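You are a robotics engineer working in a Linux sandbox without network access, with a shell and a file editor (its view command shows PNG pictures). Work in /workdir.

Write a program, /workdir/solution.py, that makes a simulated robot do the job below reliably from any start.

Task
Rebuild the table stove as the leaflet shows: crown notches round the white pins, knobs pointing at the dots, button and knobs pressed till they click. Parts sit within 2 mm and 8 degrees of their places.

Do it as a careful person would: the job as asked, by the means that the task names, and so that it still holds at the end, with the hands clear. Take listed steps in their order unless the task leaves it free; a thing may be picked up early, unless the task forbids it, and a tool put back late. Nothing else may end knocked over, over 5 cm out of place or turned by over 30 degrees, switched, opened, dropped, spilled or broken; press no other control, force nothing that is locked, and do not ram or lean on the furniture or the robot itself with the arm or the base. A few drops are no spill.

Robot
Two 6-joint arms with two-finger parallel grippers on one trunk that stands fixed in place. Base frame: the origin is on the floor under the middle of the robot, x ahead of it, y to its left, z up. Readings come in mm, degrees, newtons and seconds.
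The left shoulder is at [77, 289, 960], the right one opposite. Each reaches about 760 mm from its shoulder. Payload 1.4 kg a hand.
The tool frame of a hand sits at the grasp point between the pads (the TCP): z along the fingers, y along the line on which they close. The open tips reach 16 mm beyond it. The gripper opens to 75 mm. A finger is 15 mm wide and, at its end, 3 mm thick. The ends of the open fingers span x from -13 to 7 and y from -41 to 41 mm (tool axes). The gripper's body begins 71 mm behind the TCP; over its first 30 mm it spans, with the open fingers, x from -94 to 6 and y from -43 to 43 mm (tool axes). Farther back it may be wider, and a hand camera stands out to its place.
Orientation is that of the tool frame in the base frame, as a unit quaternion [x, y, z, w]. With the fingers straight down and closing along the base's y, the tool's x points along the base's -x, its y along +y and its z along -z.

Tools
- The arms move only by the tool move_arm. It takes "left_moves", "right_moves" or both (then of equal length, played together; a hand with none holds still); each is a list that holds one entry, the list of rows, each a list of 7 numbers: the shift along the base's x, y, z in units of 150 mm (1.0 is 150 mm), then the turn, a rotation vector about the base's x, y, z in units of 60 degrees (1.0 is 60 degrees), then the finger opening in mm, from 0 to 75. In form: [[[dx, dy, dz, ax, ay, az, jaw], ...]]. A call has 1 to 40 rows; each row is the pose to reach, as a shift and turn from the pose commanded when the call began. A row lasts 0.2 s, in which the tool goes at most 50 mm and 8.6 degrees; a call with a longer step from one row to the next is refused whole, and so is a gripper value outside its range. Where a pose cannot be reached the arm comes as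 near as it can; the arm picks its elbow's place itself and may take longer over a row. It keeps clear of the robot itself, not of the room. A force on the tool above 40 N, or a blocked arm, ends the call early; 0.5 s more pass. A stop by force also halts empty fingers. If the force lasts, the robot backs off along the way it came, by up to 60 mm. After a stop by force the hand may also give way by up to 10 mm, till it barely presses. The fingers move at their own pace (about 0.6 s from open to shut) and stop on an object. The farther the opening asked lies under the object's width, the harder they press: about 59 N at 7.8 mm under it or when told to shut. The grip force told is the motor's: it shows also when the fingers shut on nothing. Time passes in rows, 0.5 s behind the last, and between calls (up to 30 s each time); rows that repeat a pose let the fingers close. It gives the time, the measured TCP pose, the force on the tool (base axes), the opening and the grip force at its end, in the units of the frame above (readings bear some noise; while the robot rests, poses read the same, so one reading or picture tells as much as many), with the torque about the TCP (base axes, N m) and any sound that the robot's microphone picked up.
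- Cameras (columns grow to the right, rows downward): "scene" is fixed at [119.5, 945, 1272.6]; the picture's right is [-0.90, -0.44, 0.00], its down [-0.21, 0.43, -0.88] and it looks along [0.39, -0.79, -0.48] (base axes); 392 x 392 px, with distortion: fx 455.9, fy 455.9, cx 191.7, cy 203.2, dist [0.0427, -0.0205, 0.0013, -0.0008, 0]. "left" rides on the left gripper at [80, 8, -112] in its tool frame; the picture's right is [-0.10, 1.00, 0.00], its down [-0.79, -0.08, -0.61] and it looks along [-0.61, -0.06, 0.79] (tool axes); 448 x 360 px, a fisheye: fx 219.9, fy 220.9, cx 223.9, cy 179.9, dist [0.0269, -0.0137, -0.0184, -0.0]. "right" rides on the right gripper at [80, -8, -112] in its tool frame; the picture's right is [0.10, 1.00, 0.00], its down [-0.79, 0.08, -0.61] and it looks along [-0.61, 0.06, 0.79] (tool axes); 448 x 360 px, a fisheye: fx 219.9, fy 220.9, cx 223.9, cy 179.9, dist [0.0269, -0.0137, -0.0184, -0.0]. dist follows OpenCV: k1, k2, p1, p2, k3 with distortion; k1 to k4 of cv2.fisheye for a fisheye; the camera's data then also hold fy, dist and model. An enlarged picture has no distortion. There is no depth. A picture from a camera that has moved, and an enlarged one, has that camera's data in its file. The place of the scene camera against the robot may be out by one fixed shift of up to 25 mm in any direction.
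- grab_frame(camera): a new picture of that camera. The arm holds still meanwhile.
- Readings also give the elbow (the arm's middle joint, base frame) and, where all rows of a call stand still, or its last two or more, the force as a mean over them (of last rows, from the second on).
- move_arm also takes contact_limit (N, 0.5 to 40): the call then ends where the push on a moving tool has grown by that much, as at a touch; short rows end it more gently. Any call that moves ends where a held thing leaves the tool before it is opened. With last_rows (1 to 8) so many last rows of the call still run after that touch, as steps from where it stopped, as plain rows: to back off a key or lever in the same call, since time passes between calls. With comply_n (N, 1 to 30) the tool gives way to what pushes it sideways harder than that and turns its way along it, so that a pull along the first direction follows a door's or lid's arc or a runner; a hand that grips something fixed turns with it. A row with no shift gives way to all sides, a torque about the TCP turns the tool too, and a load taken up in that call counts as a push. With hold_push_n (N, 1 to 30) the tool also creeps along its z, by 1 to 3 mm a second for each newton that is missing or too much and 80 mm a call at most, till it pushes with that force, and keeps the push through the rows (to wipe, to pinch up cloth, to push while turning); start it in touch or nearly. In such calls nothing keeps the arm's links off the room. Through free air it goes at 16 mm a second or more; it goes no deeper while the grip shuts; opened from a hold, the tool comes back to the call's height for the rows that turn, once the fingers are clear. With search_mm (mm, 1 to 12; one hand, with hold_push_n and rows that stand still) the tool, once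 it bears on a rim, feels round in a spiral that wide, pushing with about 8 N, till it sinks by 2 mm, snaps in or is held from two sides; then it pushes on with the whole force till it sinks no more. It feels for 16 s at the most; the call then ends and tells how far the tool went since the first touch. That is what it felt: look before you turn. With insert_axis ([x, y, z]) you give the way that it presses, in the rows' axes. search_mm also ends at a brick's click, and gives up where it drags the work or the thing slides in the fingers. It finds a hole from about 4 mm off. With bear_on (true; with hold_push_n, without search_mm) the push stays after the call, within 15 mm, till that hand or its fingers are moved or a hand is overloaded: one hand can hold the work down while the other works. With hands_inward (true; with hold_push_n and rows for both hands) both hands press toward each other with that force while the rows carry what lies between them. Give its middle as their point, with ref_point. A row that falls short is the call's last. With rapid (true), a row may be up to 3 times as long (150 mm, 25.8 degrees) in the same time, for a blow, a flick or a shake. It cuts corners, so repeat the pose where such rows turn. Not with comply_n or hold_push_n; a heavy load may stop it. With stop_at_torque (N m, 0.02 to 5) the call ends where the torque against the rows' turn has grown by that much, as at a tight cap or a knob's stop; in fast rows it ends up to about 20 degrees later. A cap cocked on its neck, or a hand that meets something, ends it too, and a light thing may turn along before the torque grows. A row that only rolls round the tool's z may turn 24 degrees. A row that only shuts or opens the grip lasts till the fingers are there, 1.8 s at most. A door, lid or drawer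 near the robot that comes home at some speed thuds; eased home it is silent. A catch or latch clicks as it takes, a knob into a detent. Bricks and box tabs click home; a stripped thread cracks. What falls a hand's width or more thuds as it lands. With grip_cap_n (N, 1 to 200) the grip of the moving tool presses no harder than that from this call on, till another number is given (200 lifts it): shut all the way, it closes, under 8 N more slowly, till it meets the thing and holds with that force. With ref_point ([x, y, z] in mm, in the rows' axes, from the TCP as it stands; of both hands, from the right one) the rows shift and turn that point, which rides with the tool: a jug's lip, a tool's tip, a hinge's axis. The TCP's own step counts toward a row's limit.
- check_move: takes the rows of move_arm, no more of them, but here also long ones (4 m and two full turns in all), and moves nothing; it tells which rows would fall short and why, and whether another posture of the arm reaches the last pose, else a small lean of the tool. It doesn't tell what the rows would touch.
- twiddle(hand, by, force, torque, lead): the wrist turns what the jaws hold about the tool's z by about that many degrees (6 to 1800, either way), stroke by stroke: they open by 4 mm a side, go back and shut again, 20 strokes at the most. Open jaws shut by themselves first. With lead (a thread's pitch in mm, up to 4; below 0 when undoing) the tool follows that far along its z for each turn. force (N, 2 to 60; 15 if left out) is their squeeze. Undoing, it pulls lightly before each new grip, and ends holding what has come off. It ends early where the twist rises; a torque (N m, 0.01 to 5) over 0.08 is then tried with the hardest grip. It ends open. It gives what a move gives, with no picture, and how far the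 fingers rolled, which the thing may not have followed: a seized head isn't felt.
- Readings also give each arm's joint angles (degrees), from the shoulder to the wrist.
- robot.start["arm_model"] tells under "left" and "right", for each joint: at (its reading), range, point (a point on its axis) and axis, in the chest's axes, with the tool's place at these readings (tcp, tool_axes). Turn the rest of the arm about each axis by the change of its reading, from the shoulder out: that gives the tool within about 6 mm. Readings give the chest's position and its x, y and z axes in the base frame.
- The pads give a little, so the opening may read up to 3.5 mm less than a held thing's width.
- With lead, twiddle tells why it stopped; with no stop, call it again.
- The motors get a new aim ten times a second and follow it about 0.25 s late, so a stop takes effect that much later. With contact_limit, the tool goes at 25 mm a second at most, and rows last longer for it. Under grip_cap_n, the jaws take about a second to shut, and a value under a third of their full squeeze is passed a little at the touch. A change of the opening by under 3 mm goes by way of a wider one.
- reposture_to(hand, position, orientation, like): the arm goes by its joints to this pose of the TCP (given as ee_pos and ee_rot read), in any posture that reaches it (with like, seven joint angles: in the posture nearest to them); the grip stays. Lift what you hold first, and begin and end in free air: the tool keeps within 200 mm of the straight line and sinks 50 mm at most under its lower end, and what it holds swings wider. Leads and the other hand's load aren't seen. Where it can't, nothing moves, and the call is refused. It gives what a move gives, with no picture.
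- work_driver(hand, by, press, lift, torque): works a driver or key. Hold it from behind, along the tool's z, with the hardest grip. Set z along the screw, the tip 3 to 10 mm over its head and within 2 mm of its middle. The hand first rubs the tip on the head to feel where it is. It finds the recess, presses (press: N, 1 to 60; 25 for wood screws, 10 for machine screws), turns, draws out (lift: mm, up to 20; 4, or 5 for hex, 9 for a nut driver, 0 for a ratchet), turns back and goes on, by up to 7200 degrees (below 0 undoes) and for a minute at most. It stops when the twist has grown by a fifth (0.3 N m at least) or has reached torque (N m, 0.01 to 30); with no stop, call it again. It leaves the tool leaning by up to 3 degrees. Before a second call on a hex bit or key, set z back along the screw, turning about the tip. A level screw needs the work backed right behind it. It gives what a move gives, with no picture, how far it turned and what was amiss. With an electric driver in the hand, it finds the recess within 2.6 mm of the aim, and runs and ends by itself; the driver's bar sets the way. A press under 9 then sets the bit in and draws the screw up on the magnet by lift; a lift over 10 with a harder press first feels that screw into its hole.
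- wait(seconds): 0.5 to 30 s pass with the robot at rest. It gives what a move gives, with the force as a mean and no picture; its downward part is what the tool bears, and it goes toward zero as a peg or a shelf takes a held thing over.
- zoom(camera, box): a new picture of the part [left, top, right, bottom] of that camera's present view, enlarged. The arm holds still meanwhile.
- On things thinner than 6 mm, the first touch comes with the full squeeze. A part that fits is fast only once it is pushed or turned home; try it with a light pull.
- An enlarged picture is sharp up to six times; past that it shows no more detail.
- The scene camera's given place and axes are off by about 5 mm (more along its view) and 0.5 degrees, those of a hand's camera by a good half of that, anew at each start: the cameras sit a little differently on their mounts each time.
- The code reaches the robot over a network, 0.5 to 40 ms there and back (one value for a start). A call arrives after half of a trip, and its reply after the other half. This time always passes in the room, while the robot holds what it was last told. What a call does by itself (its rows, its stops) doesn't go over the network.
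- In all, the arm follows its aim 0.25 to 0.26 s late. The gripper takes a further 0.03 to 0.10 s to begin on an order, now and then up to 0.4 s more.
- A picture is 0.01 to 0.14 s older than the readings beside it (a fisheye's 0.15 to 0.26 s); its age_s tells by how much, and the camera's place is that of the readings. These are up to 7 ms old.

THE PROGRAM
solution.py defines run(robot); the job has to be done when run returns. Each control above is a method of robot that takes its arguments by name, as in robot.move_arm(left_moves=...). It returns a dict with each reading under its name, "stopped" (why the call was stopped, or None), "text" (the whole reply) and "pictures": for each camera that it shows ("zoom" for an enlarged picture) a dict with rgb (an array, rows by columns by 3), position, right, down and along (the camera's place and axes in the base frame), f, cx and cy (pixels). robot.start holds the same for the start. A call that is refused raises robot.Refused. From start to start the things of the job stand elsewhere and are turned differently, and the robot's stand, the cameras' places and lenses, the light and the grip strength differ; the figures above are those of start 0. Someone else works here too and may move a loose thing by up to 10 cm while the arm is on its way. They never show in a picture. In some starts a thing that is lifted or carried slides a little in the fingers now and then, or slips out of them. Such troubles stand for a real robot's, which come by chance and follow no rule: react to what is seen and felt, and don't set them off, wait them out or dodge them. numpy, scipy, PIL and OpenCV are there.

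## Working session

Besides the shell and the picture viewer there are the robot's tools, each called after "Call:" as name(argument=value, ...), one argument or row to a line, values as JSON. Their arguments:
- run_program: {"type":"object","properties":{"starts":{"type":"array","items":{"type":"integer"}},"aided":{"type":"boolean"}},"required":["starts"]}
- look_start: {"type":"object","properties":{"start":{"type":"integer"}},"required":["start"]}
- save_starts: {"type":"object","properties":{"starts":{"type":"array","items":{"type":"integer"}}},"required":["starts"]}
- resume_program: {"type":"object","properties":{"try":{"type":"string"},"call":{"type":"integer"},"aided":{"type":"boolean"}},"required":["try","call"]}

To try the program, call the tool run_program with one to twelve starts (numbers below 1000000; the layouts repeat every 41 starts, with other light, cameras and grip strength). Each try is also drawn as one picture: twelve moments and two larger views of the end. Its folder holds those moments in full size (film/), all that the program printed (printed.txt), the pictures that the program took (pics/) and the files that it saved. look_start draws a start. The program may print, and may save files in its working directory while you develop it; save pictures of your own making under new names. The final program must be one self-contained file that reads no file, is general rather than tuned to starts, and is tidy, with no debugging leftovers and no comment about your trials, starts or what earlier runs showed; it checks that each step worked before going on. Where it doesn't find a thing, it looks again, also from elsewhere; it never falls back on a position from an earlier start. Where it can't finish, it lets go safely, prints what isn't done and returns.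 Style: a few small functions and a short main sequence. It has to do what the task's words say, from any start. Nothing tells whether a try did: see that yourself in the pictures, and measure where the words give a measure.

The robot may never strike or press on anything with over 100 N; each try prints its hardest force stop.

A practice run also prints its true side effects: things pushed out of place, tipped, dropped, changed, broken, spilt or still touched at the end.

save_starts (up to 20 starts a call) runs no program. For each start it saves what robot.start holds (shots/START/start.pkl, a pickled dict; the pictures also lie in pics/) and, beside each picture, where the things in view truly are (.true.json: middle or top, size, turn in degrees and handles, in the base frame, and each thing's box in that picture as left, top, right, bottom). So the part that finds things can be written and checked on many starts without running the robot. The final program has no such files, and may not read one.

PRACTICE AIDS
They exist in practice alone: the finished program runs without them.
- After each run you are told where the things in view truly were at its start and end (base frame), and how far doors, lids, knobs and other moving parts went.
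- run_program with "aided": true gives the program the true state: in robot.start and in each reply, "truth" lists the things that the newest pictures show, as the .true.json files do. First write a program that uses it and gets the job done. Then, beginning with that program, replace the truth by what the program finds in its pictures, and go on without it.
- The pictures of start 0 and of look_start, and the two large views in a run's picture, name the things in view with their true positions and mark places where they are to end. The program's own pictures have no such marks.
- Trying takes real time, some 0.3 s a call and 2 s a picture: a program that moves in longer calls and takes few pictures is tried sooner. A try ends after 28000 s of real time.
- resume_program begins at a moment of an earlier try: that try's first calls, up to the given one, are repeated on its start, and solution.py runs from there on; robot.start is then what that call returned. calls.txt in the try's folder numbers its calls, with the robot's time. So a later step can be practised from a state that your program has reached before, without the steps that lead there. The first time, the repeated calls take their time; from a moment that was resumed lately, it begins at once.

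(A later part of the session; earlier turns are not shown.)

```bash
cd /workdir; cat src/s5_view.py src/s6_arm.py src/s7_cal.py
```

```text
# ---------------------------------------------------------------- fitting shapes to pictures


class View:
    """An enlarged picture, the place of the camera that took it, and the colour in which that camera shows white."""

    def __init__(self, picture, pose, white):
        self.rgb, self.pose, self.eye = np.asarray(picture["rgb"]), pose, pose[:3, 3]
        self.focal, self.centre = picture["f"], np.array([picture["cx"], picture["cy"]])
        self.tones = cv2.GaussianBlur(self.rgb.astype(np.float32), (0, 0), 0.7)
        self.colours = self.tones / np.float32(white)
        self.clear = np.pad(np.ones(np.array(self.rgb.shape[:2]) - 6, np.uint8), 3)

    def project(self, points):
        local = apply(inv(self.pose), points)
        return self.centre + self.focal * local[..., :2] / np.maximum(local[..., 2:], 1.0)

    def onto(self, pixels, height):
        """Where the rays through these pixels meet a level plane."""
        flat = (np.asarray(pixels, float) - self.centre) / self.focal
        rays = np.concatenate([flat, np.ones_like(flat[..., :1])], -1) @ self.pose[:3, :3].T
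        return self.eye + rays * (height - self.eye[2]) / np.minimum(rays[..., 2:], -1e-3)

    def scale(self, point):
        """Pixels per mm at a point."""
        return self.focal / max(apply(inv(self.pose), point)[2], 1.0)

    def silhouette(self, hulls):
        """The pixels in which these convex pieces appear."""
        mask = np.zeros_like(self.clear)
        for hull in hulls:
            cv2.fillConvexPoly(mask, cv2.convexHull(np.clip(self.project(hull), -9000, 9000).astype(np.int32)), 1)
        return mask

    def cover(self, hulls):
        """Leaves what lies behind these convex pieces out of later fits."""
        self.clear &= 1 - cv2.dilate(self.silhouette(hulls), disc(5))

    def shows(self, pixels):
        u, v = np.clip(np.round(pixels), 0, np.array(self.clear.shape[::-1]) - 1).astype(int).T
        return self.clear[v, u].T > 0

    @cached_property
    def ridges(self):
        """For eight directions, how much each pixel looks like a sharp edge across that direction."""
        sharp = self.tones - cv2.GaussianBlur(self.tones, (0, 0), 3)
        dx, dy = (cv2.Sobel(sharp, -1, *order) / (8 * np.sqrt(self.tones + 8)) for order in ((1, 0), (0, 1)))
        xx, xy, yy = (cv2.GaussianBlur((a * b).sum(2), (0, 0), 1) for a, b in ((dx, dx), (dx, dy), (dy, dy)))
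        strength, way = np.hypot(xx - yy, 2 * xy) ** 0.5, np.arctan2(2 * xy, xx - yy)
        layers = [np.minimum(strength / 0.1, 1) * np.exp(2.5 * (np.cos(way - k * np.pi / 4) - 1)) for k in range(8)]
        return [np.where(self.clear, layer, 0.1).astype(np.float32) for layer in layers]

    def trace(self, pose, edges):
        """Pixels of a thing's edge points, and the unit normals of the edges there."""
        pixels = self.project(apply(pose, edges[:, :3]))
        along = unit(self.project(apply(pose, edges[:, :3] + 0.1 * edges[:, 3:6])) - pixels)
        return pixels, along[:, ::-1] * [1, -1]

    def steps(self, pixels, normals, offsets, lighter=0):
        """How sharply the colour changes across each edge, at these offsets from it, and toward its lighter side."""
        pitch = offsets[1] - offsets[0]
        across = pixels[:, None] + np.r_[offsets[0] - pitch, offsets, offsets[-1] + pitch][:, None] * normals[:, None]
        along = (normals[:, ::-1] * [1, -1])[:, None]
        tones = sum(cv2.remap(self.tones, (across + k * along).astype(np.float32), None, cv2.INTER_LINEAR,
                              borderMode=cv2.BORDER_REPLICATE) for k in (-1.5, 0, 1.5)) / 3
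        changes = (tones[:, 2:] - tones[:, :-2]) / np.sqrt(tones.mean(1, keepdims=True) + 8)
        return norm(changes, axis=2) / (4 * pitch) * (lighter * changes.sum(2) >= 0)

    def nearest_edges(self, pixels, normals, reach, lighter):
        """Offset to the likeliest edge within reach pixels of each point, and how much that edge counts."""
        pitch = max(0.5, reach / 10)
        offsets = np.arange(-np.ceil(reach / pitch) - 1, np.ceil(reach / pitch) + 2) * pitch
        steps = self.steps(pixels, normals, offsets, lighter)
        before, peak, after = steps[:, :-2], steps[:, 1:-1], steps[:, 2:]
        merit = ((peak >= before) & (peak > after)) * np.minimum(peak, 0.6) * np.exp(-1.4 * (offsets[1:-1] / reach) ** 2)
        best = np.arange(len(pixels)), merit.argmax(1)
        fine = 0.5 * (before - after)[best] / np.minimum((before - 2 * peak + after)[best], -1e-6)
        weight = np.clip((peak[best] - 0.07) / 0.3, 0, 1) * (merit[best] > 0) * self.shows(pixels)
        return offsets[1:-1][best[1]] + pitch * np.clip(fine, -0.5, 0.5), weight


def tint(colours, name):
    """How well each pixel has the named colour, from 0 to 1."""
    r, g, b = np.moveaxis(colours + 4, -1, 0)
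    margins = {"red": [r / g / 2.2], "brass": [0.36 * g / b, r / g / 0.9, 2 * g / r],
               "black": [62 / np.maximum(r, g), (r + 5) / g / 0.85, (b + 7) / r / 0.72],
               "grey": [g / 36, r / g / 0.86, b / r / 0.68]}[name]
    return np.clip(4 * np.min(margins, 0) - 3.5, 0, 1)


@dataclass
class Fit:
    pose: np.ndarray
    score: float            # share of the visible edges that the picture bears out
    seen: float             # share of the edges that is in view
    count: int              # number of edge points in view
    certainty: np.ndarray   # inverse covariance of a twist in the thing's own frame


def refine(view, shape, pose, reaches, leeway, expected=None):
    """Draws a shape's edges onto the picture's, in rounds of shrinking reach (pixels).

    leeway: how far (six numbers, as a twist) the pose may well lie from the expected one.
    """
    expected = pose if expected is None else expected
    prior = np.diag(1 / np.square(leeway, dtype=float))
    for k, reach in enumerate(reaches):
        if k % 3 == 0:
            edges = shape.edges(apply(inv(pose), view.eye))
            points = edges[:, :3]
        pixels, normals = view.trace(pose, edges)
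        offsets, weights = view.nearest_edges(pixels, normals, reach, edges[:, 6:])
        slopes = np.stack([((view.project(apply(pose, points + 0.01 * axis)) - pixels) * normals).sum(1) / 0.01
                           for axis in np.eye(3)], 1)
        slopes = np.c_[np.radians(np.cross(points, slopes)), slopes]
        pull, twist, spread = prior @ to_twist(inv(expected) @ pose), np.zeros(6), 0.3 * reach
        for _ in range(5):
            trust = weights / (spread ** 2 + (offsets - slopes @ twist) ** 2) / 4
            certainty = slopes.T @ (trust[:, None] * slopes) + prior
            twist = np.linalg.solve(certainty, slopes.T @ (trust * offsets) - pull)
        pose = pose @ from_twist(twist)
    shown = view.shows(pixels)
    score = (weights * np.exp(-0.5 * ((offsets - slopes @ twist) / 0.6) ** 2)).sum() / max(shown.sum(), 30)
    return Fit(pose, score, shown.mean(), shown.sum(), certainty)


def search(view, shape, poses, play):
    """Slides each pose level, by up to play mm, to where its edges meet the picture's best. Best pose first."""
    middles = apply(poses, shape.middle)
    grain = max(1.0, view.scale(middles[0]) * shape.radius / 13)
    steps = [cv2.resize(cv2.dilate(layer, np.ones((int(grain) | 1,) * 2)), None, fx=1 / grain, fy=1 / grain,
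                        interpolation=cv2.INTER_AREA) for layer in view.ridges]
    reach = int(play * view.scale(middles[0]) / grain) + 1
    steps = np.pad([cv2.GaussianBlur(layer, (0, 0), 0.6) for layer in steps], [(0, 0)] + [(2 * reach + 1,) * 2] * 2,
                   constant_values=0.1)
    windows = np.lib.stride_tricks.sliding_window_view(steps, (2 * reach + 1,) * 2, (1, 2))
    found = []
    for pose, middle in zip(poses, middles):
        edges = shape.edges(apply(inv(pose), view.eye))
        pixels, normals = view.trace(pose, edges[::len(edges) // 120 + 1])
        u, v = np.clip(np.round((pixels + 0.5) / grain + 0.5) + reach, 0, np.array(windows.shape[2:0:-1]) - 1).astype(int).T
        merits = windows[np.round(angle(*normals.T[::-1]) / 22.5).astype(int) % 8, v, u].mean(0)
        pixel = view.project(middle) + grain * (np.array(np.unravel_index(merits.argmax(), merits.shape))[::-1] - reach)
        found.append((merits.max(), shift(*view.onto(pixel, middle[2]) - middle) @ pose))
    return [pose for _, pose in sorted(found, key=lambda entry: -entry[0])]


def close_in(view, shape, pose, leeway, expected=None):
    """Refines a pose that is right to within about a tenth of the thing's radius."""
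    first = max(3.0, view.scale(pose[:3, 3]) * shape.radius / 9)
    return refine(view, shape, pose, np.r_[np.geomspace(first, 2, 7), 2, 2], leeway, expected)


def spun(view, shape, pose):
    """The pose, turned about its axis to where the picture shows the shape's marks; and how clearly it does."""
    poses = pose @ turn("z", np.arange(0, 360, 2.0))
    marks = np.concatenate([apply(poses, shape.marks[:, :3]), shape.marks[:, 3:] @ np.swapaxes(poses[:, :3, :3], 1, 2)], 2)
    pixels, normals = view.trace(np.eye(4), marks.reshape(-1, 6))
    grain = max(0.5, 0.25 * view.scale(pose[:3, 3]))
    shown = view.shows(pixels) & ~shape.hidden(apply(inv(pose), marks[..., :3].reshape(-1, 3)), apply(inv(pose), view.eye))
    steps = np.minimum(view.steps(pixels, normals, grain * np.arange(-2, 3)).max(1), 0.9) * shown
    merits = steps.reshape(len(poses), -1).mean(1)
    return poses[merits.argmax()], merits.max() - np.roll(merits, -merits.argmax())[12:-12].max()


# ---------------------------------------------------------------- an arm with its camera

class Mishap(Exception):
    """A step went wrong in a way that a new look and a new plan may mend."""


class Dropped(Mishap):
    def __str__(self):
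        return "the part slipped out of the fingers"


class Arm:
    """Moves by true poses: what the motors read is corrected by the flaws that calibration has found.

    flaws: ten numbers for the joints' sag, a twist of the camera on its mount, and a shift of the tool.
    """

    def __init__(self, robot, side):
        self.robot, self.side = robot, side
        self.foot = np.array([60.0, 300.0 if side == "left" else -300.0, 960.0])
        self.flaws, self.jaw, self.sounds, self.white = np.zeros(19), 75.0, "", np.ones(3)
        self.note(robot.start)
        self.aim = self.reading
        self.fisheye = robot.start["pictures"][side]
        self.mount = inv(self.reading) @ self.camera_reading(self.fisheye)

    @staticmethod
    def camera_reading(picture):
        axes = np.transpose([picture["right"], picture["down"], picture["along"]])
        return pose_of(Rotation.from_matrix(axes), picture["position"])

    def note(self, reply):
        self.reading = pose_of(Rotation.from_quat(reply[self.side + "_ee_rot"]), reply[self.side + "_ee_pos"])
        self.gap, self.force = reply[self.side + "_finger_gap"], np.array(reply[self.side + "_contact_force"])

    @property
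    def joints(self):
        return inverse(self.foot, self.reading)

    @property
    def tool(self):
        return self.tool_at(self.joints)

    @property
    def lens(self):
        """The camera's pose in the tool frame."""
        return self.mount @ from_twist(self.flaws[10:16])

    def tool_at(self, joints):
        return forward(self.foot, joints + sag(self.flaws, joints) + nudge(joints, self.flaws[16:]))

    def joints_near(self, tool):
        joints = inverse(self.foot + self.flaws[16:], tool)
        return joints - sag(self.flaws, joints - sag(self.flaws, joints))

    def joints_for(self, tool):
        """The joint readings at which the tool truly has this pose."""
        joints = wanted = self.joints_near(tool)
        for _ in range(5):
            joints = joints + wanted - self.joints_near(self.tool_at(np.maximum(joints, JOINT_LOW - 4)))
        return joints

    def leeway(self, tool):
        """Degrees that are left to the nearest limit of a joint, as it reads or as it truly stands."""
        read, true = self.joints_near(tool), inverse(self.foot, tool)
        steady = 0.33 * (read[..., 2] - ELBOW_OFFSET) - abs(true - read - sag(self.flaws, read))[..., 2]
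        both = np.array([read, true])
        return np.minimum(np.minimum(both - JOINT_LOW, JOINT_HIGH - both).min((0, -1)), 2 * steady)

    def room(self, tool):
        """Millimetres that are left till the arm refuses to bring the hand any nearer to the robot's base."""
        x, y, z = np.moveaxis(apply(forward(self.foot, self.joints_near(tool)), HAND_BALLS[:, :3]), -1, 0)
        return (norm(np.maximum([x - 153, abs(y) - 416, z - 842], 0), axis=0) - HAND_BALLS[:, 3]).min(-1)

    def rows(self, readings):
        turns = Rotation.from_matrix(readings[:, :3, :3] @ self.aim[:3, :3].T).as_rotvec(degrees=True)
        rows = np.c_[(readings[:, :3, 3] - self.aim[:3, 3]) / 150, turns / 60, np.full(len(turns), self.jaw)]
        return {self.side + "_moves": [rows.tolist()]}

    def play(self, readings, **options):
        """Commands these poses, one a row."""
        try:
            reply = self.robot.move_arm(**self.rows(readings), **options)
        except self.robot.Refused as refusal:
            raise Mishap(f"a move was refused: {refusal}") from None
        self.note(reply)
        self.sounds += reply["text"].partition("heard:")[2].partition("\n")[0]
        self.aim = self.reading if reply["stopped"] or "out of reach" in reply["text"] else readings[-1]
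        if "left the tool" in reply["text"]:
            raise Dropped
        return reply

    def slide(self, target, step=12.0, **options):
        """Moves on a straight line by as much as the tool is off the target, and comes to rest."""
        end = forward(self.foot, self.joints_for(target))
        way = end[:3, 3] - self.reading[:3, 3]
        spin = Rotation.from_matrix(end[:3, :3] @ self.reading[:3, :3].T).as_rotvec(degrees=True)
        count = int(max(norm(way) / step, norm(spin) / 5)) + 1
        parts = np.minimum(np.arange(1, count + 3)[:, None] / count, 1)
        turned = Rotation.from_rotvec(parts * spin, degrees=True) * Rotation.from_matrix(self.aim[:3, :3])
        return self.play(pose_of(turned, self.aim[:3, 3] + parts * way), **options)

    def settle(self, target, step=12.0, within=0.8):
        """Slides to the target and takes out what friction leaves. False if something stopped the hand."""
        for _ in range(3):
            if self.slide(target, step)["stopped"]:
                return False
            if apart(self.tool, target)[0] < within:
                break
        return True

    def route(self, target, terrain, points):
        """Poses to command, by the joints, on a way that the shoulder lifts just enough to clear the terrain."""
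        start, end = inverse(self.foot, self.aim), self.joints_for(target)
        options = []
        for lift in range(0, 33, 4):
            corners = np.array([start, start, end, end]) - np.outer([0, lift, lift, 0], np.eye(6)[1])
            way = np.vstack([np.linspace(a, b, 30) for a, b in zip(corners, corners[1:])])
            depth = terrain.depth(apply(self.tool_at(way[30:60]), points), 16).max()
            options.append((max(depth + 15, 0) + lift / 100, way))
        way = min(options, key=lambda option: option[0])[1]
        poses = forward(self.foot, way)
        steps = to_twist(inv(poses[:-1]) @ poses[1:])
        rows = np.cumsum(np.r_[0, np.maximum(norm(steps[:, 3:], axis=1) / 40, norm(steps[:, :3], axis=1) / 7) + 1e-9])
        count = int(rows[-1]) + 1
        times = np.r_[np.arange(1, count), count - 0.3, count, count, count] * rows[-1] / count
        return forward(self.foot, np.stack([np.interp(times, rows, joint) for joint in way.T], 1))

    def travel(self, target, terrain, load=()):
        """Goes to a pose in free air; load: points, in the tool frame, of what the hand holds."""
        points = np.vstack([hand_points(self.gap), np.reshape(load, (-1, 3))])
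        for _ in range(3):
            poses = self.route(target, terrain, points)
            for chunk in np.array_split(poses, len(poses) // 24 + 1):
                if self.play(chunk)["stopped"]:
                    break
            distance, turned = apart(self.tool, target)
            if distance < 7 and turned < 2.5:
                return True
            self.aim = self.reading
        return False

    def set_jaw(self, opening, rows=1, **options):
        self.jaw = float(np.clip(opening, 0, 75))
        return self.play(np.array([self.aim] * rows), **options)

    def look(self, points):
        """An enlarged picture that takes in these points."""
        x, y, z = apply(inv(self.tool @ self.lens), points).T
        spread = self.fisheye["f"] * np.arctan2(np.hypot(x, y), z) / np.hypot(x, y)
        pixels = np.c_[self.fisheye["cx"] + x * spread, self.fisheye["cy"] + y * spread]
        size = np.array(np.shape(self.fisheye["rgb"])[1::-1])
        low, high = np.clip(pixels.min(0), 0, size), np.clip(pixels.max(0), 0, size)
        half = np.clip((high - low).max() / 2, 38, 160)
        middle = np.clip((low + high) / 2, half, size - half)
        picture = self.robot.zoom(camera=self.side, box=np.r_[middle - half, middle + half].tolist())["pictures"]["zoom"]
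        self.reading = self.camera_reading(picture) @ inv(self.mount)
        view = View(picture, self.tool @ self.lens, self.white)
        view.cover([apply(self.tool, hull) for hull in finger_hulls(self.gap)])
        return view


# ---------------------------------------------------------------- finding the stove and calibrating the arms

STOVE_SHAPES = {side: stove_shape(side) for side in (1, -1)}
STOVE_FIELD, STOVE_BOX, STOVE_MIDDLE = block(-135, 70, -160, 160, 0), block(-148, 92, -180, 180, 0), (-17, 0, 0)
GAS_INLET = block(92, 114, -152, -115, -20)
RANDOM = np.random.default_rng(0)


def lookouts(arm, terrain, count):
    """Postures with the hand high above the table and clear of all, and the tool's pose in each."""
    joints = RANDOM.uniform([-75, -25, 40, 35, -40, -100], [75, 70, 140, 120, 40, 100], (count, 6))
    joints[:, 3] += 90 - joints[:, 1] - joints[:, 2]
    joints = joints[abs(joints[:, 3]) < 82]
    tools = arm.tool_at(joints)
    points = apply(tools, hand_points(75)[::5])
    free = ((points[..., 2] > 905) & (terrain.depth(points, 16) < -35) & (points[..., 1] * np.sign(arm.foot[1]) > -260)
            & (abs(points[..., 1]) < 680) & (points[..., 0] + 0.7 * np.maximum(points[..., 2] - 960, 0) > 215)).all(1)
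    joints, tools = joints[free], tools[free]
    free = arm.leeway(tools) > (5 if arm.flaws.any() else 25)
    return joints[free], tools[free]


def view_costs(arm, tools, target, distance):
    """How poorly the camera shows a target: it should be at this distance, seen steeply and clear of the fingers."""
    cameras = tools @ arm.lens
    away = cameras[:, :3, 3] - target
    x, y, z = -np.einsum("nij,ni->jn", cameras[:, :3, :3], away)
    steep = angle(np.hypot(away[:, 0], away[:, 1]), away[:, 2])
    return (angle(x, z) / 14) ** 2 + ((angle(y, z) + 22) / 5) ** 2 + (norm(away, axis=1) / distance - 1) ** 2 * 30 + (steep / 25) ** 2


def dark_spots(view):
    """Pixels of the dark spots that are about as large as the stove's sockets."""
    grey = view.rgb.astype(np.float32).mean(2)
    around = cv2.morphologyEx(cv2.blur(grey, (3, 3)), cv2.MORPH_CLOSE, np.ones((41, 41)))
    _, _, stats, centres = cv2.connectedComponentsWithStats((grey < 0.42 * around).astype(np.uint8))
    areas = stats[:, 4] / np.square([view.scale(point) for point in view.onto(centres, STOVE_TOP)])
    return centres[(areas > 60) & (areas < 420) & (stats[:, 4] > 0.4 * stats[:, 2] * stats[:, 3]) & view.shows(centres)]


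def socket_matches(view):
    """The likeliest ways to pair sockets with dark spots, as (sockets, pixels), the camera's tilt being in doubt."""
    spots, model, true_pose, found = dark_spots(view), SOCKETS[:, :2] @ [1, 1j], view.pose, {}
    for tilt in [(a, b, 0, 0, 0, 0) for a in (0, -8, 8) for b in (0, -8, 8)] if len(spots) > 4 else []:
        view.pose = true_pose @ from_twist(np.array(tilt, float))
        places = view.onto(spots, STOVE_TOP + 4)[:, :2] @ [1, 1j]
        for i, j in ((0, 4), (2, 6), (0, 3), (4, 7), (1, 5)):
            factors = (model[j] - model[i]) / (places - places[:, None] + 1e-9)
            for first, second in np.argwhere(abs(np.log(abs(factors))) < 0.25):
                misses = abs(model[i] + (places - places[first]) * factors[first, second] - model[:, None])
                pairs = tuple(np.where(misses.min(1) < 10, misses.argmin(1), -1))
                key = min(pairs, pairs[::-1])
                found[key] = max(found.get(key, 0), np.maximum(1 - misses.min(1) / 20, 0).sum())
    view.pose = true_pose
    best = [np.array(pairs) for pairs in sorted(found, key=found.get, reverse=True)[:3]]
    return [(SOCKETS[pairs >= 0], spots[pairs[pairs >= 0]]) for pairs in best if (pairs >= 0).sum() > 4]


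def find_stove(view, large_sides=(1, -1)):
    """The stove's fit in a picture and the side of its large burner, or None."""
    lens = np.array([[view.focal, 0, view.centre[0]], [0, view.focal, view.centre[1]], [0, 0, 1]])
    found = []
    for sockets, pixels in socket_matches(view):
        _, spin, place = cv2.solvePnP(sockets, pixels, lens, None, flags=cv2.SOLVEPNP_SQPNP)
        pose = view.pose @ pose_of(Rotation.from_rotvec(spin.ravel()), place.ravel())
        if lean(pose) < 20:
            found += [(refine(view, STOVE_SHAPES[side], pose @ turn("z", half), (4, 3, 2, 2), (5,) * 3 + (20,) * 3), side)
                      for half in (0, 180) for side in large_sides]
    best = max(found, key=lambda candidate: candidate[0].score, default=None)
    return best if best and best[0].score > 0.3 and best[0].seen > 0.5 else None


def calibrate(sightings, stove):
    """Sets the arms' flaws so that all sightings agree, and returns the stove's pose.

    sightings: for each arm a list of (joint readings, the stove's pose in the camera's frame, weights).
    """
    spread = np.r_[1.5, [3.0] * 5, 0.4, 0.4, 1.5, 1.5, [0.35] * 3, [2.5] * 3, 30, 8, 8]
    ahead = np.array([0, 10, 90, 80, 0, 0.0])

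    def stove_pose(x):
        return shift(x[0], x[1], STOVE_TOP + x[2]) @ turn("z", x[3])

    def misfit(x):
        errors = [x[2:3]]
        for (arm, seen), flaws in zip(sightings.items(), x[4:].reshape(-1, 19)):
            arm.flaws = flaws
            errors += [flaws / spread, (arm.tool_at(ahead) - forward(arm.foot, ahead))[:3, 3] / 6]
            if seen:
                joints, poses, weights = map(np.array, zip(*seen))
                twists = to_twist(inv(arm.tool_at(joints) @ arm.lens @ poses) @ stove_pose(x))
                errors.append(np.einsum("nij,nj->ni", weights, twists).ravel())
        return np.concatenate(errors)

    start = np.r_[stove[:2, 3], 0, heading(stove), np.concatenate([arm.flaws for arm in sightings])]
    solution = least_squares(misfit, start, loss="soft_l1", f_scale=2.0, ftol=1e-4, x_scale="jac").x
    misfit(solution)
    return stove_pose(solution)


def sighting(arm, view, fit):
    doubt = inv(fit.certainty) + np.diag(np.square([0.15] * 3 + [0.5] * 3))
    return arm.joints, inv(view.pose) @ fit.pose, np.linalg.cholesky(inv(doubt)).T


def white_of(view, stove):
    """The colour of the stove's white top in a picture."""
    tones = view.tones[(view.silhouette([apply(stove, STOVE_FIELD)]) & view.clear) > 0]
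    return np.median(tones / (tones.mean(1, keepdims=True) + 1e-6), 0)


def study_stove(arms):
    """Looks at the stove from many postures of each arm. Returns its pose and its large burner's side."""
    sightings, stove, sides = {arm: [] for arm in arms}, None, (1, -1)
    terrain = Terrain(surroundings(380, 200, 150), 860)
    park(arms[1], terrain)
    for arm in arms:
        visited = []
        for attempt in range(14):
            guess = shift(480 + 80 * sin(140 * attempt), 170 - 80 * sin(230 * attempt), STOVE_TOP)
            field = apply(guess, block(-230, 230, -270, 270, 0)) if stove is None else apply(stove, STOVE_FIELD)
            joints, tools = lookouts(arm, terrain, 30000)
            costs = view_costs(arm, tools, field.mean(0), 340 if stove is None else 260)
            for posture in visited:
                costs += 14 * np.exp(-np.square((joints - posture) / [30, 30, 45, 45, 40, 80]).sum(1))
            visited.append(joints[costs.argmin()])
            arm.travel(tools[costs.argmin()], terrain)
            margin = 1.1 if len(sightings[arm]) > 1 else 1.35
            view = arm.look(field.mean(0) + margin * (field - field.mean(0)))
            found = find_stove(view, sides)
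            if found:
                sightings[arm].append(sighting(arm, view, found[0]))
                arm.white = arm.white + (white_of(view, found[0].pose) - arm.white) / len(sightings[arm])
                stove, sides = calibrate(sightings, found[0].pose if stove is None else stove), found[1:]
            if len(sightings[arm]) == 7:
                break
        else:
            raise Mishap("the stove was not found")
        terrain = Terrain(surroundings(*apply(stove, STOVE_MIDDLE)[:2]), 860)
        park(arm, terrain)
    return stove, sides[0]


def park(arm, terrain):
    arm.travel(arm.tool_at(np.array([30 if arm.side == "left" else -10, -35, 115, 60, 0, 0.0])), terrain)
```

```bash
cd /workdir; cat src/s8_bench.py
```

```text
# ---------------------------------------------------------------- what stands where

@dataclass(eq=False)
class Seat:
    kind: Kind
    pose: np.ndarray    # in the stove's frame
    depth: float        # how far the part sinks from its first touch


@dataclass(eq=False)
class Part:
    kind: Kind
    pose: np.ndarray
    seat: Seat = None


class Bench:
    """All that is known of the table. Only one arm works at a time; the other is parked."""

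    def __init__(self, arms, stove, large_side):
        self.arms, self.stove, self.large_side = arms, stove, large_side
        self.home = apply(stove, STOVE_MIDDLE)
        self.boards, self.pegs, self.parts, self.mishaps = [], [], [], []
        self.working, self.lost_at, self.stove_doubted = None, None, False
        self.lookouts = {arm: lookouts(arm, self.terrain(), 20000) for arm in arms}

    def seats(self):
        """The seats in the leaflet's order; within a step the farthest comes first."""
        burners = self.large_side * BURNER_Y, -self.large_side * BURNER_Y
        steps = [[Seat(kind, shift(0, y, height), depth) for kind, y in zip(kinds, burners)]
                 for kinds, height, depth in ((CROWNS, 1.85, 12), (RINGS, 23, 4.5), (CAPS, 28.6, 5.5), ([SUPPORT] * 2, 0.2, 5))]
        steps.append([Seat(kind, shift(STEM_X, y, 1), 10) for kind, y in ((BUTTON, 0), (KNOB, BURNER_Y), (KNOB, -BURNER_Y))])
        return [seat for step in steps for seat in sorted(step, key=lambda seat: -(self.stove @ seat.pose)[0, 3])]

    def loose(self, kind):
        return [part for part in self.parts if part.kind is kind and not part.seat]

    def forget(self, part):
        self.parts.remove(part)
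        self.lost_at = apply(part.pose, part.kind.shape.middle)

    def missing(self):
        return [kind for kind in KINDS if sum(part.kind is kind for part in self.parts) < kind.count]

    def built(self):
        """Shape and pose, in the stove's frame, of the stove and of all that is fitted to it."""
        return [(STOVE_SHAPES[self.large_side], np.eye(4))] + [(part.kind.shape, part.seat.pose) for part in self.parts if part.seat]

    def ground(self):
        """The heights of the flat tops on which a part can lie."""
        return Terrain(self.boards + [apply(self.stove, STOVE_BOX)]).heights

    def terrain(self, without=None, floor=TABLE):
        things = [(shape, self.stove @ pose) for shape, pose in self.built()]
        things += [(part.kind.shape, part.pose) for part in self.parts if not part.seat and part is not without]
        hulls = [apply(pose, hull) for shape, pose in things for hull in shape.hulls]
        room = surroundings(*self.home[:2], parts=[(*part.pose[:2, 3], part.kind.shape.radius) for part in self.parts if not part.seat])
        return Terrain(hulls + self.pegs + room + [apply(self.stove, GAS_INLET)], np.maximum(self.ground(), floor))

    def use(self, arm):
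        if self.working not in (None, arm):
            park(self.working, self.terrain(floor=830))
        self.working = arm


# ---------------------------------------------------------------- finding the parts

def sight(arm, tools, spots, terrain):
    """For each tool pose, which of the spots its camera shows well: near, steeply, past the fingers and unhidden."""
    cameras = tools @ arm.lens
    x, y, z = np.moveaxis(apply(inv(cameras), spots), -1, 0)
    i, j = np.nonzero((abs(x) < 0.66 * z) & (y < -0.15 * z) & (y > -0.85 * z))
    eyes = cameras[i, :3, 3]
    good = (norm(eyes - spots[j], axis=1) < np.minimum(430, (eyes - spots[j])[:, 2] / 0.7)) & unhidden(spots[j], eyes, terrain)
    shown = np.zeros(x.shape, np.float32)
    shown[i[good], j[good]] = 1
    return shown


def unhidden(spots, eye, terrain):
    return np.all([terrain.depth(spots + part * (eye - spots), 2) < 0 for part in (0, 0.05, 0.1, 0.17, 0.27, 0.4, 0.6)], 0)


def flatten(view, places, terrain):
    """The picture's colours at the cells of the map, and which cells it shows."""
    pixels = view.project(places).astype(np.float32)
    shown = cv2.remap(view.clear, pixels, None, cv2.INTER_NEAREST) > 0
    shown[shown] = unhidden(places[shown] + [0, 0, 1], view.eye, terrain)
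    return cv2.remap(view.colours, pixels, None, cv2.INTER_LINEAR, borderMode=cv2.BORDER_REPLICATE), shown


def cell_offsets(count):
    """The cells round a middle one, in mm, as complex numbers."""
    return 2 * (np.arange(-count, count + 1)[:, None] + 1j * np.arange(-count, count + 1))


def likeness(kinds, colours, shown):
    """For each kind, how much there is round each cell of a circle of edges and of a patch of its colour."""
    dx, dy = (cv2.Sobel(colours, -1, *order) / (8 * np.sqrt(colours + 8)) for order in ((0, 1), (1, 0)))
    edges = np.square(dx + 1j * dy).sum(2) * shown
    edges /= abs(edges) + 0.25
    layers = []
    for kind in kinds:
        radius = 64 if kind is SUPPORT else kind.width / 2
        z = cell_offsets(int(0.6 * radius) + 8)
        ring = np.exp(2j * np.angle(z) - 0.5 * ((abs(z) - radius) / min(1 + 0.08 * radius, 3.5)) ** 2)
        rounds = (cv2.filter2D(edges.real, -1, ring.real) + cv2.filter2D(edges.imag, -1, ring.imag)) / abs(ring).sum()
        inside, around = abs(abs(z) - radius) < 5 if kind is SUPPORT else abs(z) < radius, abs(abs(z) - 1.2 * radius - 10) < 4
        patch = cv2.filter2D(tint(colours, kind.colour) * shown, -1, inside / inside.sum() - around / around.sum())
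        layers.append(rounds * (1 if kind in CROWNS else np.clip(0.3 + 4 * patch, 0.3, 1)) + patch)
    return np.array(layers, np.float32)


def scan(bench, area):
    """Photographs an area of the map from above, with postures that vary from call to call."""
    terrain, places = bench.terrain(), Terrain.places(bench.ground() + 12)
    beside_stove = area & (terrain.widened[16] > places[..., 2] + 30) & (terrain.widened[16] < STOVE_TOP + 1)
    spots = np.vstack([places[::step, ::step][cells[::step, ::step]] for step, cells in ((15, area), (6, beside_stove))])
    spots, views = spots[terrain.depth(spots, 6) < 0], []
    for arm in sorted(bench.arms, key=lambda arm: arm is not bench.working):
        chosen = RANDOM.permutation(len(bench.lookouts[arm][0]))[:4000]
        joints, tools = (array[chosen] for array in bench.lookouts[arm])
        shown = sight(arm, tools, spots, terrain)
        wanted = np.where((spots[:, 1] * arm.foot[1] > 0) | (arm is not bench.working and bool(views)), 1, 0.1)
        while (shown @ wanted).max() >= min(4, 0.1 * len(spots) + 1):
            best = (shown @ wanted * (1 - abs(joints - arm.joints).max(1) / 600)).argmax()
            bench.use(arm)
            arm.travel(tools[best], bench.terrain(floor=830))
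            views.append(arm.look(np.vstack([spots[shown[best] > 0] + corner for corner in block(-30, 30, -30, 30, 0)])))
            left = shown[best] == 0
            spots, shown, wanted = spots[left], shown[:, left], wanted[left]
    return views


def find_boards(bench, views):
    """Puts the two wooden boards, with the pegs of the wider one, on the map."""
    wood, nearness = np.zeros((2,) + Terrain.SIZE, np.float32)
    terrain, places, z = bench.terrain(), Terrain.places(BOARD), cell_offsets(100)
    for view in views:
        colours, shown = flatten(view, places, terrain)
        near = shown * (view.eye[2] - BOARD) / norm(places - view.eye, axis=2) ** 2
        redness = np.clip(25 * (colours[..., 0] - colours[..., 1]) / (colours[..., 0] + colours[..., 1] + 10), -1, 1)
        wood, nearness = np.where(near > nearness, redness, wood), np.maximum(near, nearness)
    for x, y, pegs in ((145, 110, ((76, 19), (-76, 14))), (160, 85, ())):
        matches = []
        for yaw in range(-14, 15):
            turned = z * np.exp(-1j * np.radians(yaw))
            outside = np.maximum(abs(turned.real) - x, abs(turned.imag) - y)
            match = cv2.filter2D(wood, -1, np.clip(-outside / 2, -1, 1) * (abs(outside) < 24), borderType=cv2.BORDER_CONSTANT)
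            matches.append((match.max(), shift(*places.reshape(-1, 3)[match.argmax()]) @ turn("z", yaw)))
        pose = max(matches, key=lambda match: match[0])[1]
        bench.boards.append(apply(pose, block(-x, x, -y, y, 0)))
        bench.pegs += [apply(pose, circle(0, offset, 7.5, radius)) for offset, radius in pegs]
        cv2.fillConvexPoly(wood, Terrain.cells(bench.boards[-1])[:, ::-1].copy(), 0)


def laid(kind, poses):
    """The poses, shifted so that the part's middle is over the origin and its lowest point at no height."""
    x, y, _ = np.moveaxis(apply(poses, kind.shape.middle), -1, 0)
    return shift(-x, -y, -apply(poses, kind.shape.points)[..., 2].min(-1)) @ poses


def attitudes(kind, rest):
    """The ways in which a part may lie at about this lean."""
    tilts = [(0, 1), (8, 6)] if kind is SUPPORT else [(0, 36)] if rest == 90 else [(0, 1), (11, 6), (21, 11), (31, 15)]
    return laid(kind, np.array([turn("z", way) @ turn("y", rest + tilt) @ turn("z", spin - way) for tilt, count in tilts
                                for way in np.arange(count) * 360 / count
                                for spin in np.arange(0, 90 if kind is SUPPORT else 1, 7.5)]))


def best_fit(view, kind, poses, play):
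    """The best fit of a part that lies within play of one of these poses. In doubt it is taken to lie level."""
    def merit(fit):
        return fit.score - 0.1 * (slant(fit.pose) > 4)

    def fitted(pose):
        tilt = 1.5 if slant(pose) < 4 else 6
        return close_in(view, kind.shape, pose, (tilt, tilt, kind.spin_leeway, 6, 6, 4))

    ranked, fits = search(view, kind.shape, poses, play), []
    for pose in [pose for pose in ranked[8:] if slant(pose) < 4][:1] + ranked[:8]:
        fits.append(fitted(pose))
        if merit(fits[-1]) > 0.78:
            break
    best = max(fits, key=merit)
    return max(best, fitted(best.pose), key=merit)


def steadied(view, kind, fit, axis=None):
    """The fit, drawn as far as the picture allows toward an axis that is near its own; by default, a level one."""
    own, middle = fit.pose[:3, 2], apply(fit.pose, kind.shape.middle)
    axis = unit(own * ([1, 1, 0] if abs(own[2]) < 0.7 else [0, 0, 1])) if axis is None else axis
    if own @ axis < cos(9):
        return fit
    expected = from_twist(np.r_[np.degrees(np.cross(own, axis)), middle]) @ shift(*-middle) @ fit.pose
    return refine(view, kind.shape, fit.pose, (3, 2, 2, 2), (1, 1, kind.spin_leeway, 5, 5, 5), expected)


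def facing(view, kind, pose):
    """The cosine of the angle between a part's axis and the way to the camera."""
    return unit(apply(inv(pose), view.eye) - kind.shape.middle)[2]


def headed(view, kind, fit, least):
    """The fit, turned to where the picture shows the part's notch or pointer, if it shows that clearly enough."""
    pose, clarity = spun(view, kind.shape, fit.pose) if kind.turns == 1 and lean(fit.pose) < 120 else (None, -1)
    return refine(view, kind.shape, pose, (4, 3, 2, 2), (1, 1, 5, 5, 5, 5)) if clarity >= least else fit


def right_side_up(view, kind, fit):
    """A cap has the same outline from both sides. Upside down, it shows a dark ring at the foot of its spigot."""
    if kind not in CAPS or abs(facing(view, kind, fit.pose)) < cos(55):
        return fit
    upright, over = sorted((fit.pose, fit.pose @ shift(0, 0, 15.5) @ turn("y", 180)), key=lean)
    rings = np.array([circle(0, 0, z, kind.width / 2 - inset) for inset, z in ((14, 0), (10, 5.45), (4, 5.5))])
    pixels = view.project(apply(over, rings.reshape(-1, 3))).reshape(3, -1, 2).astype(np.float32)
    inside, foot, outside = cv2.remap(view.tones.mean(2), pixels, None, cv2.INTER_LINEAR) + 3
    shown = view.shows(pixels[1]) & ~kind.shape.hidden(rings[1], apply(inv(over), view.eye))
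    darker = (np.minimum(inside, outside) > 1.25 * foot)[shown]
    return replace(fit, pose=over if 2 * darker.sum() > len(darker) else upright)


def hulls_of(kind, pose):
    """Convex pieces of a part, without the open ring of a pan support."""
    return [apply(pose, hull) for hull in kind.shape.hulls[:-1 if kind is SUPPORT else None]]


def belief(view, kind, fit):
    """A fit's score, with a bonus where the picture has the part's colour there."""
    colours = view.colours[(view.silhouette(hulls_of(kind, fit.pose)) & view.clear) > 0]
    return fit.score + 0.4 * (0.6 if kind is SUPPORT else min(tint(colours, kind.colour).sum() / (len(colours) + 1), 0.7))


def hide_by_stove(bench, view, point):
    """Leaves out of a picture what the stove may hide of things that lie below its top."""
    if point[2] < STOVE_TOP - 20:
        view.cover([apply(bench.stove, STOVE_BOX)])


def identify(bench, view, spot, kinds):
    """The new part, of one of these kinds, that a picture shows near a spot or on what stands there; or None."""
    top, found = min(bench.terrain().widened[6][tuple(Terrain.cells(spot))], spot[2] + 45), []
    hide_by_stove(bench, view, spot)
    for kind, height in product(kinds, [spot[2], top][:1 + (top > spot[2] + 15)]):
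        for rest in kind.rests:
            fit = best_fit(view, kind, shift(*spot[:2], height) @ attitudes(kind, rest), 26)
            fit = right_side_up(view, kind, headed(view, kind, steadied(view, kind, fit), 0))
            middle, lowest = apply(fit.pose, kind.shape.middle), apply(fit.pose, kind.shape.points)[:, 2].min()
            new = all(norm(apply(part.pose, part.kind.shape.middle) - middle) > 17 for part in bench.parts if alike(part.kind, kind))
            if new and fit.seen > 0.55 and spot[2] - 16 < lowest < top + 16 and belief(view, kind, fit) > 0.75:
                found.append(((fit.score - 0.4) * fit.count ** 0.5 * (0.8 if rest else 1), Part(kind, fit.pose)))
    return max(found, key=lambda entry: entry[0], default=(0, None))[1]


def alike(one, other):
    return one.colour == other.colour and (one is SUPPORT) == (other is SUPPORT)


def close_up(bench, spot, radius, avoid=()):
    """A picture of a spot from above, if possible not from near the eyes to avoid."""
    options, terrain = [], bench.terrain()
    for arm in bench.arms:
        joints, tools = bench.lookouts[arm]
        eyes = (tools @ arm.lens)[:, :3, 3]
        costs = view_costs(arm, tools, spot, 250) + abs(joints - arm.joints).max(1) / 30 + 3 * (arm is not bench.working)
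        costs += 20 * ~unhidden(spot + [0, 0, 25], eyes, terrain) + sum(8 * np.exp(-(norm(eyes - eye, axis=1) / 100) ** 2) for eye in avoid)
        options.append((costs.min(), arm, tools[costs.argmin()]))
    _, arm, tool = min(options, key=lambda option: option[0])
    bench.use(arm)
    arm.travel(tool, bench.terrain(floor=830))
    return arm.look(np.vstack([circle(*spot + [0, 0, z], radius) for z in (0, 0.5 * radius)]))


def inspect(bench, spot, kind):
    """Takes a close look at a spot on the ground for a missing part like this kind. Whether there is one."""
    view = close_up(bench, spot, 95 if kind is SUPPORT else 52)
    part = identify(bench, view, spot, [other for other in bench.missing() if alike(other, kind)])
    bench.parts += [part] if part else []
    return bool(part)


def gather(bench, views, area):
    """Inspects the likeliest things in these pictures, till no part is missing or too many looks were in vain."""
    ground, terrain, kinds, in_vain = bench.ground(), bench.terrain(), bench.missing(), 0
    places, merits = Terrain.places(ground), np.zeros((len(kinds),) + Terrain.SIZE, np.float32)
    for view in views:
        merits = np.maximum(merits, likeness(kinds, *flatten(view, places + [0, 0, 14], terrain)))
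    merits *= area * np.where(terrain.heights > ground + 1, 0.6, 1)
    while merits.max() > 0.33 and in_vain < 7:
        k, i, j = np.unravel_index(merits.argmax(), merits.shape)
        in_vain += not inspect(bench, places[i, j], kinds[k])
        merits[[alike(kind, kinds[k]) for kind in kinds]] *= norm(places[..., :2] - places[i, j, :2], axis=2) > 20
        merits[[kind not in bench.missing() for kind in kinds]] = 0
        merits[[kind is not SUPPORT for kind in kinds]] *= np.where(bench.terrain().widened[6] > terrain.widened[6], 0.3, 1)


def table_area(bench, middle=None):
    """The cells in which a part may lie: on the table and within reach, and near the middle if one is given."""
    places = Terrain.places(0)
    x, y, _ = np.moveaxis(places, -1, 0)
    area = (x > bench.home[0] - 260) & (y < 730) & (np.hypot(x - 60, abs(y) - 300) < 750)
    return area if middle is None else area & (np.hypot(x - middle[0], y - middle[1]) < 150)


def survey(bench):
    area = table_area(bench) & (bench.ground() < STOVE_TOP)
    views = scan(bench, area)
    find_boards(bench, views)
    gather(bench, views, area)
    if bench.missing():
        gather(bench, scan(bench, area), area)


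def look_again(bench, kind):
    """Searches for a missing part: where it was lost, then round there, and then all over the table."""
    middle, bench.lost_at = bench.lost_at, None
    if middle is not None:
        inspect(bench, np.r_[middle[:2], bench.ground()[tuple(Terrain.cells(middle))]], kind)
    for area in [table_area(bench, middle)] * (middle is not None) + [table_area(bench)] * 2:
        if kind in bench.missing():
            gather(bench, scan(bench, area), area)
```

```bash
cd /workdir; cat src/s9a_plan.py
```

```text
# ---------------------------------------------------------------- choosing grips and stops

AZIMUTHS, TILTS = np.arange(5, 360, 10), np.arange(-180, 180, 5)
NEVER = 1000.0


@dataclass
class Leg:
    """One move of a part: to its "seat", to a "stop" where it can be gripped better, or to "turn" it over there."""
    cost: float
    way: str = None
    arm: Arm = None
    part: Part = None
    grip: np.ndarray = None     # the tool's pose in the part's frame
    goal: np.ndarray = None
    stove: np.ndarray = None    # the stove's pose as this arm has last seen it
    held: np.ndarray = None     # the part's pose in the tool frame, from the grip till the fingers open


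def grips(kind):
    """Tool poses in a part's frame, by azimuth, variant and tilt.

    A pan support is held at its near or its far corner. Any other part is held across its middle or, for more reach,
    with the very fingertips and a little more tilt.
    """
    variants = [(60, 0), (-60, 0)] if kind is SUPPORT else [(0, 0), (-5, 0), (-5, 2), (-5, 3.5)]
    offsets, extra = np.array(variants, float).T[..., None] * (1 if kind is SUPPORT else np.sign(TILTS))
    waists = np.where(abs(TILTS) > 90, min(kind.waist, kind.shape.height - 7), kind.waist) + abs(extra)
    return turn("z", AZIMUTHS[:, None, None]) @ shift(offsets, 0, waists) @ turn("y", 180 - TILTS - extra) @ shift(-3, 0, -12)


def opening(kind):
    return kind.width + (16 if kind is SUPPORT else 10)


def hover(kind):
    return 80 if kind is SUPPORT else 55


def clearance_costs(bench, tools, gaps, terrain):
    """What poses of the hand cost: for coming near things, for leaning, for a blocked view, and for mishaps there."""
    tips = apply(tools, np.vstack([hand_points(gap)[:14] for gap in gaps]))
    rest = apply(tools, hand_points(max(gaps))[14:])
    costs = np.square(2 * np.clip(terrain.depth(tips, 2).max(-1) + 1.5, 0, None)) + 0.4 * np.clip(terrain.depth(tips, 6).max(-1), 0, 30)
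    costs += np.square(np.clip(terrain.depth(rest, 6).max(-1) + 6, 0, None)) + 0.1 * np.clip(terrain.depth(rest, 16).max(-1) + 15, 0, 30)
    costs += np.square((180 - lean(tools)) / 35) + 2 * np.square(lean(tools @ turn("y", 148)) / 75) ** 2
    costs += 8 * ~unhidden(apply(tools, [10, 0, 3]), apply(tools, EYE), terrain)
    for tool in bench.mishaps:
        costs += 5 * np.exp(-np.square((tools - tool)[..., :3, :] / [0.5, 0.5, 0.5, 30]).sum((-1, -2)))
    return np.where(costs < 40, costs, NEVER)


def reach_costs(arm, kind, tools):
    leeway, room = np.minimum(arm.leeway(tools), arm.leeway(raised(tools, hover(kind)))), arm.room(tools)
    return np.where((leeway > 1.5) & (room > -9), 6 * np.exp(-np.maximum(leeway, 0) / 5) + 15 * np.exp(-room / 8), NEVER)


def grip_costs(bench, kind, pose, terrain, variants=4):
    """What the grips of the first few variants cost on a part at this pose, by arm and by grip."""
    tools = pose @ grips(kind)[:, :variants]
    downward, costs = lean(tools) > 102, np.full((2,) + tools.shape[:3], NEVER, np.float32)
    costs[:, downward] = (clearance_costs(bench, tools[downward], (kind.width, opening(kind)), terrain)
                          + [reach_costs(arm, kind, tools[downward]) for arm in bench.arms])
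    return costs


def handicap(kind):
    """What a grip costs by itself."""
    return NEVER * (AZIMUTHS[:, None, None] % 90 != 45) if kind is SUPPORT else np.array([[0], [3], [4], [6]])


def by_spin(costs):
    """Grip costs by arm, by a turn of the part about its axis in steps of 10 degrees, and by grip."""
    return np.stack([np.roll(costs, -steps, 1) for steps in range(36)], 1)


def free_spots(bench, kind, terrain):
    """Some places, well apart, where the ground is flat and clear for a part."""
    ground, room = bench.ground(), disc(kind.shape.radius + 9)
    flat = cv2.dilate(terrain.heights, room) - cv2.erode(ground, room) < 1
    places = Terrain.places(ground)[::10, ::10][flat[::10, ::10]]
    places = places[(places[:, 0] > bench.boards[0][:, 0].min()) & (places[:, 0] < 620) & (places[:, 1] > -380) & (places[:, 1] < 560)]
    spots = []
    for place in sorted(places, key=lambda place: np.hypot(place[0] - 330, place[1])):
        if all(norm(place - spot) > 38 + 0.12 * abs(place[1]) for spot in spots):
            spots.append(place)
    return spots[:40]


def resting(bench, part):
    """A part's pose with the small error of its height taken out."""
    points = apply(part.pose, part.kind.shape.points)
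    sunk = (bench.ground()[tuple(Terrain.cells(points).T)] - points[:, 2]).max()
    return raised(part.pose, sunk) if -8 < sunk < 17 and slant(part.pose) < 3 else part.pose


def stops(bench, kind, terrain):
    """Free spots, each with what the grips cost on a part that stands there."""
    return [(shift(*spot), grip_costs(bench, kind, shift(*spot), terrain, 1 + (kind is SUPPORT)))
            for spot in free_spots(bench, kind, terrain)]


def toppling(kind, rest):
    """What it costs to let a part go so that it topples to this lean: by the tool's tilt, and by the grip's."""
    off = abs((TILTS[:, None] - TILTS - rest + 180) % 360 - 180) / (30 if 90 in kind.rests and kind not in RINGS else 65)
    return np.where(off <= 1, 8 * off ** 2, NEVER)


def turn_over(bench, part, start, places):
    """The first leg of the cheapest way to get a part upright, by setting it down in other attitudes."""
    kind, hands = part.kind, np.array([costs[:, :, 0] for _, costs in places])     # by spot, arm, azimuth and tilt
    rests = (0,) if kind in RINGS else kind.rests + (-90,) * (90 in kind.rests)
    falls = np.array([toppling(kind, rest) for rest in rests])
    later = np.full((len(rests), len(places), 1, 36, 1), NEVER)
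    later[0] = hands.min((1, 2, 3), keepdims=True) / 2
    for _ in range(3):
        puts = hands + later
        onward = (puts.min((1, 3))[..., None] + falls[:, None]).min((0, 2))        # by arm and the grip's tilt
        for r, rest in enumerate(rests[1:], 1):
            picks = hands + np.roll(onward, rest // 5, 1)[:, None]
            later[r] = picks.min((1, 2, 3) if rest == 180 else (1, 3), keepdims=True) + 8
    totals = start + onward[:, None, None]
    k, *grip = np.unravel_index(totals.argmin(), totals.shape)
    ends = puts[:, :, k] + falls[:, None, None, :, grip[2]]
    r, spot, azimuth, tilt = np.unravel_index(ends.argmin(), ends.shape)
    leaning = TILTS[tilt] - TILTS[grip[2]]
    ahead = kind.width / 2 * (1 - cos(leaning - rests[r])) * np.sign(sin(rests[r] - leaning))
    goal = turn("z", AZIMUTHS[azimuth]) @ shift(ahead, 0, 0) @ laid(kind, turn("y", -leaning) @ turn("z", -AZIMUTHS[grip[0]]))
    return Leg(totals.min() + 10, "turn", bench.arms[k], part, grips(kind)[tuple(grip)], places[spot][0] @ goal)


def plan(bench, part, seat):
    """The first leg of the cheapest way to bring a part to its seat."""
    kind, terrain = part.kind, bench.terrain(without=part)
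    start = grip_costs(bench, kind, resting(bench, part), terrain) + handicap(kind)
    if lean(part.pose) > 50:
        return turn_over(bench, part, start, stops(bench, kind, terrain))

    def leg(way, goal, costs):
        totals = start[:, None] + costs
        k, steps, *grip = np.unravel_index(totals.argmin(), totals.shape)
        return Leg(totals.min(), way, bench.arms[k], part, grips(kind)[tuple(grip)], goal @ turn("z", 10 * steps))

    seated = by_spin(grip_costs(bench, kind, bench.stove @ seat.pose, terrain))
    seated += NEVER * (np.arange(36) * kind.turns % 36 > 0)[:, None, None, None]
    last = seated.min(1, keepdims=True) + handicap(kind)
    legs = [leg("seat", bench.stove @ seat.pose, seated)]
    if legs[0].cost > start.min() + last.min() + 4:
        for pose, costs in stops(bench, kind, terrain):
            costs = by_spin(costs)
            legs.append(leg("stop", pose, costs + 3 + (costs + last).min((0, 2, 3, 4), keepdims=True)))
    return min(legs, key=lambda leg: leg.cost)
```

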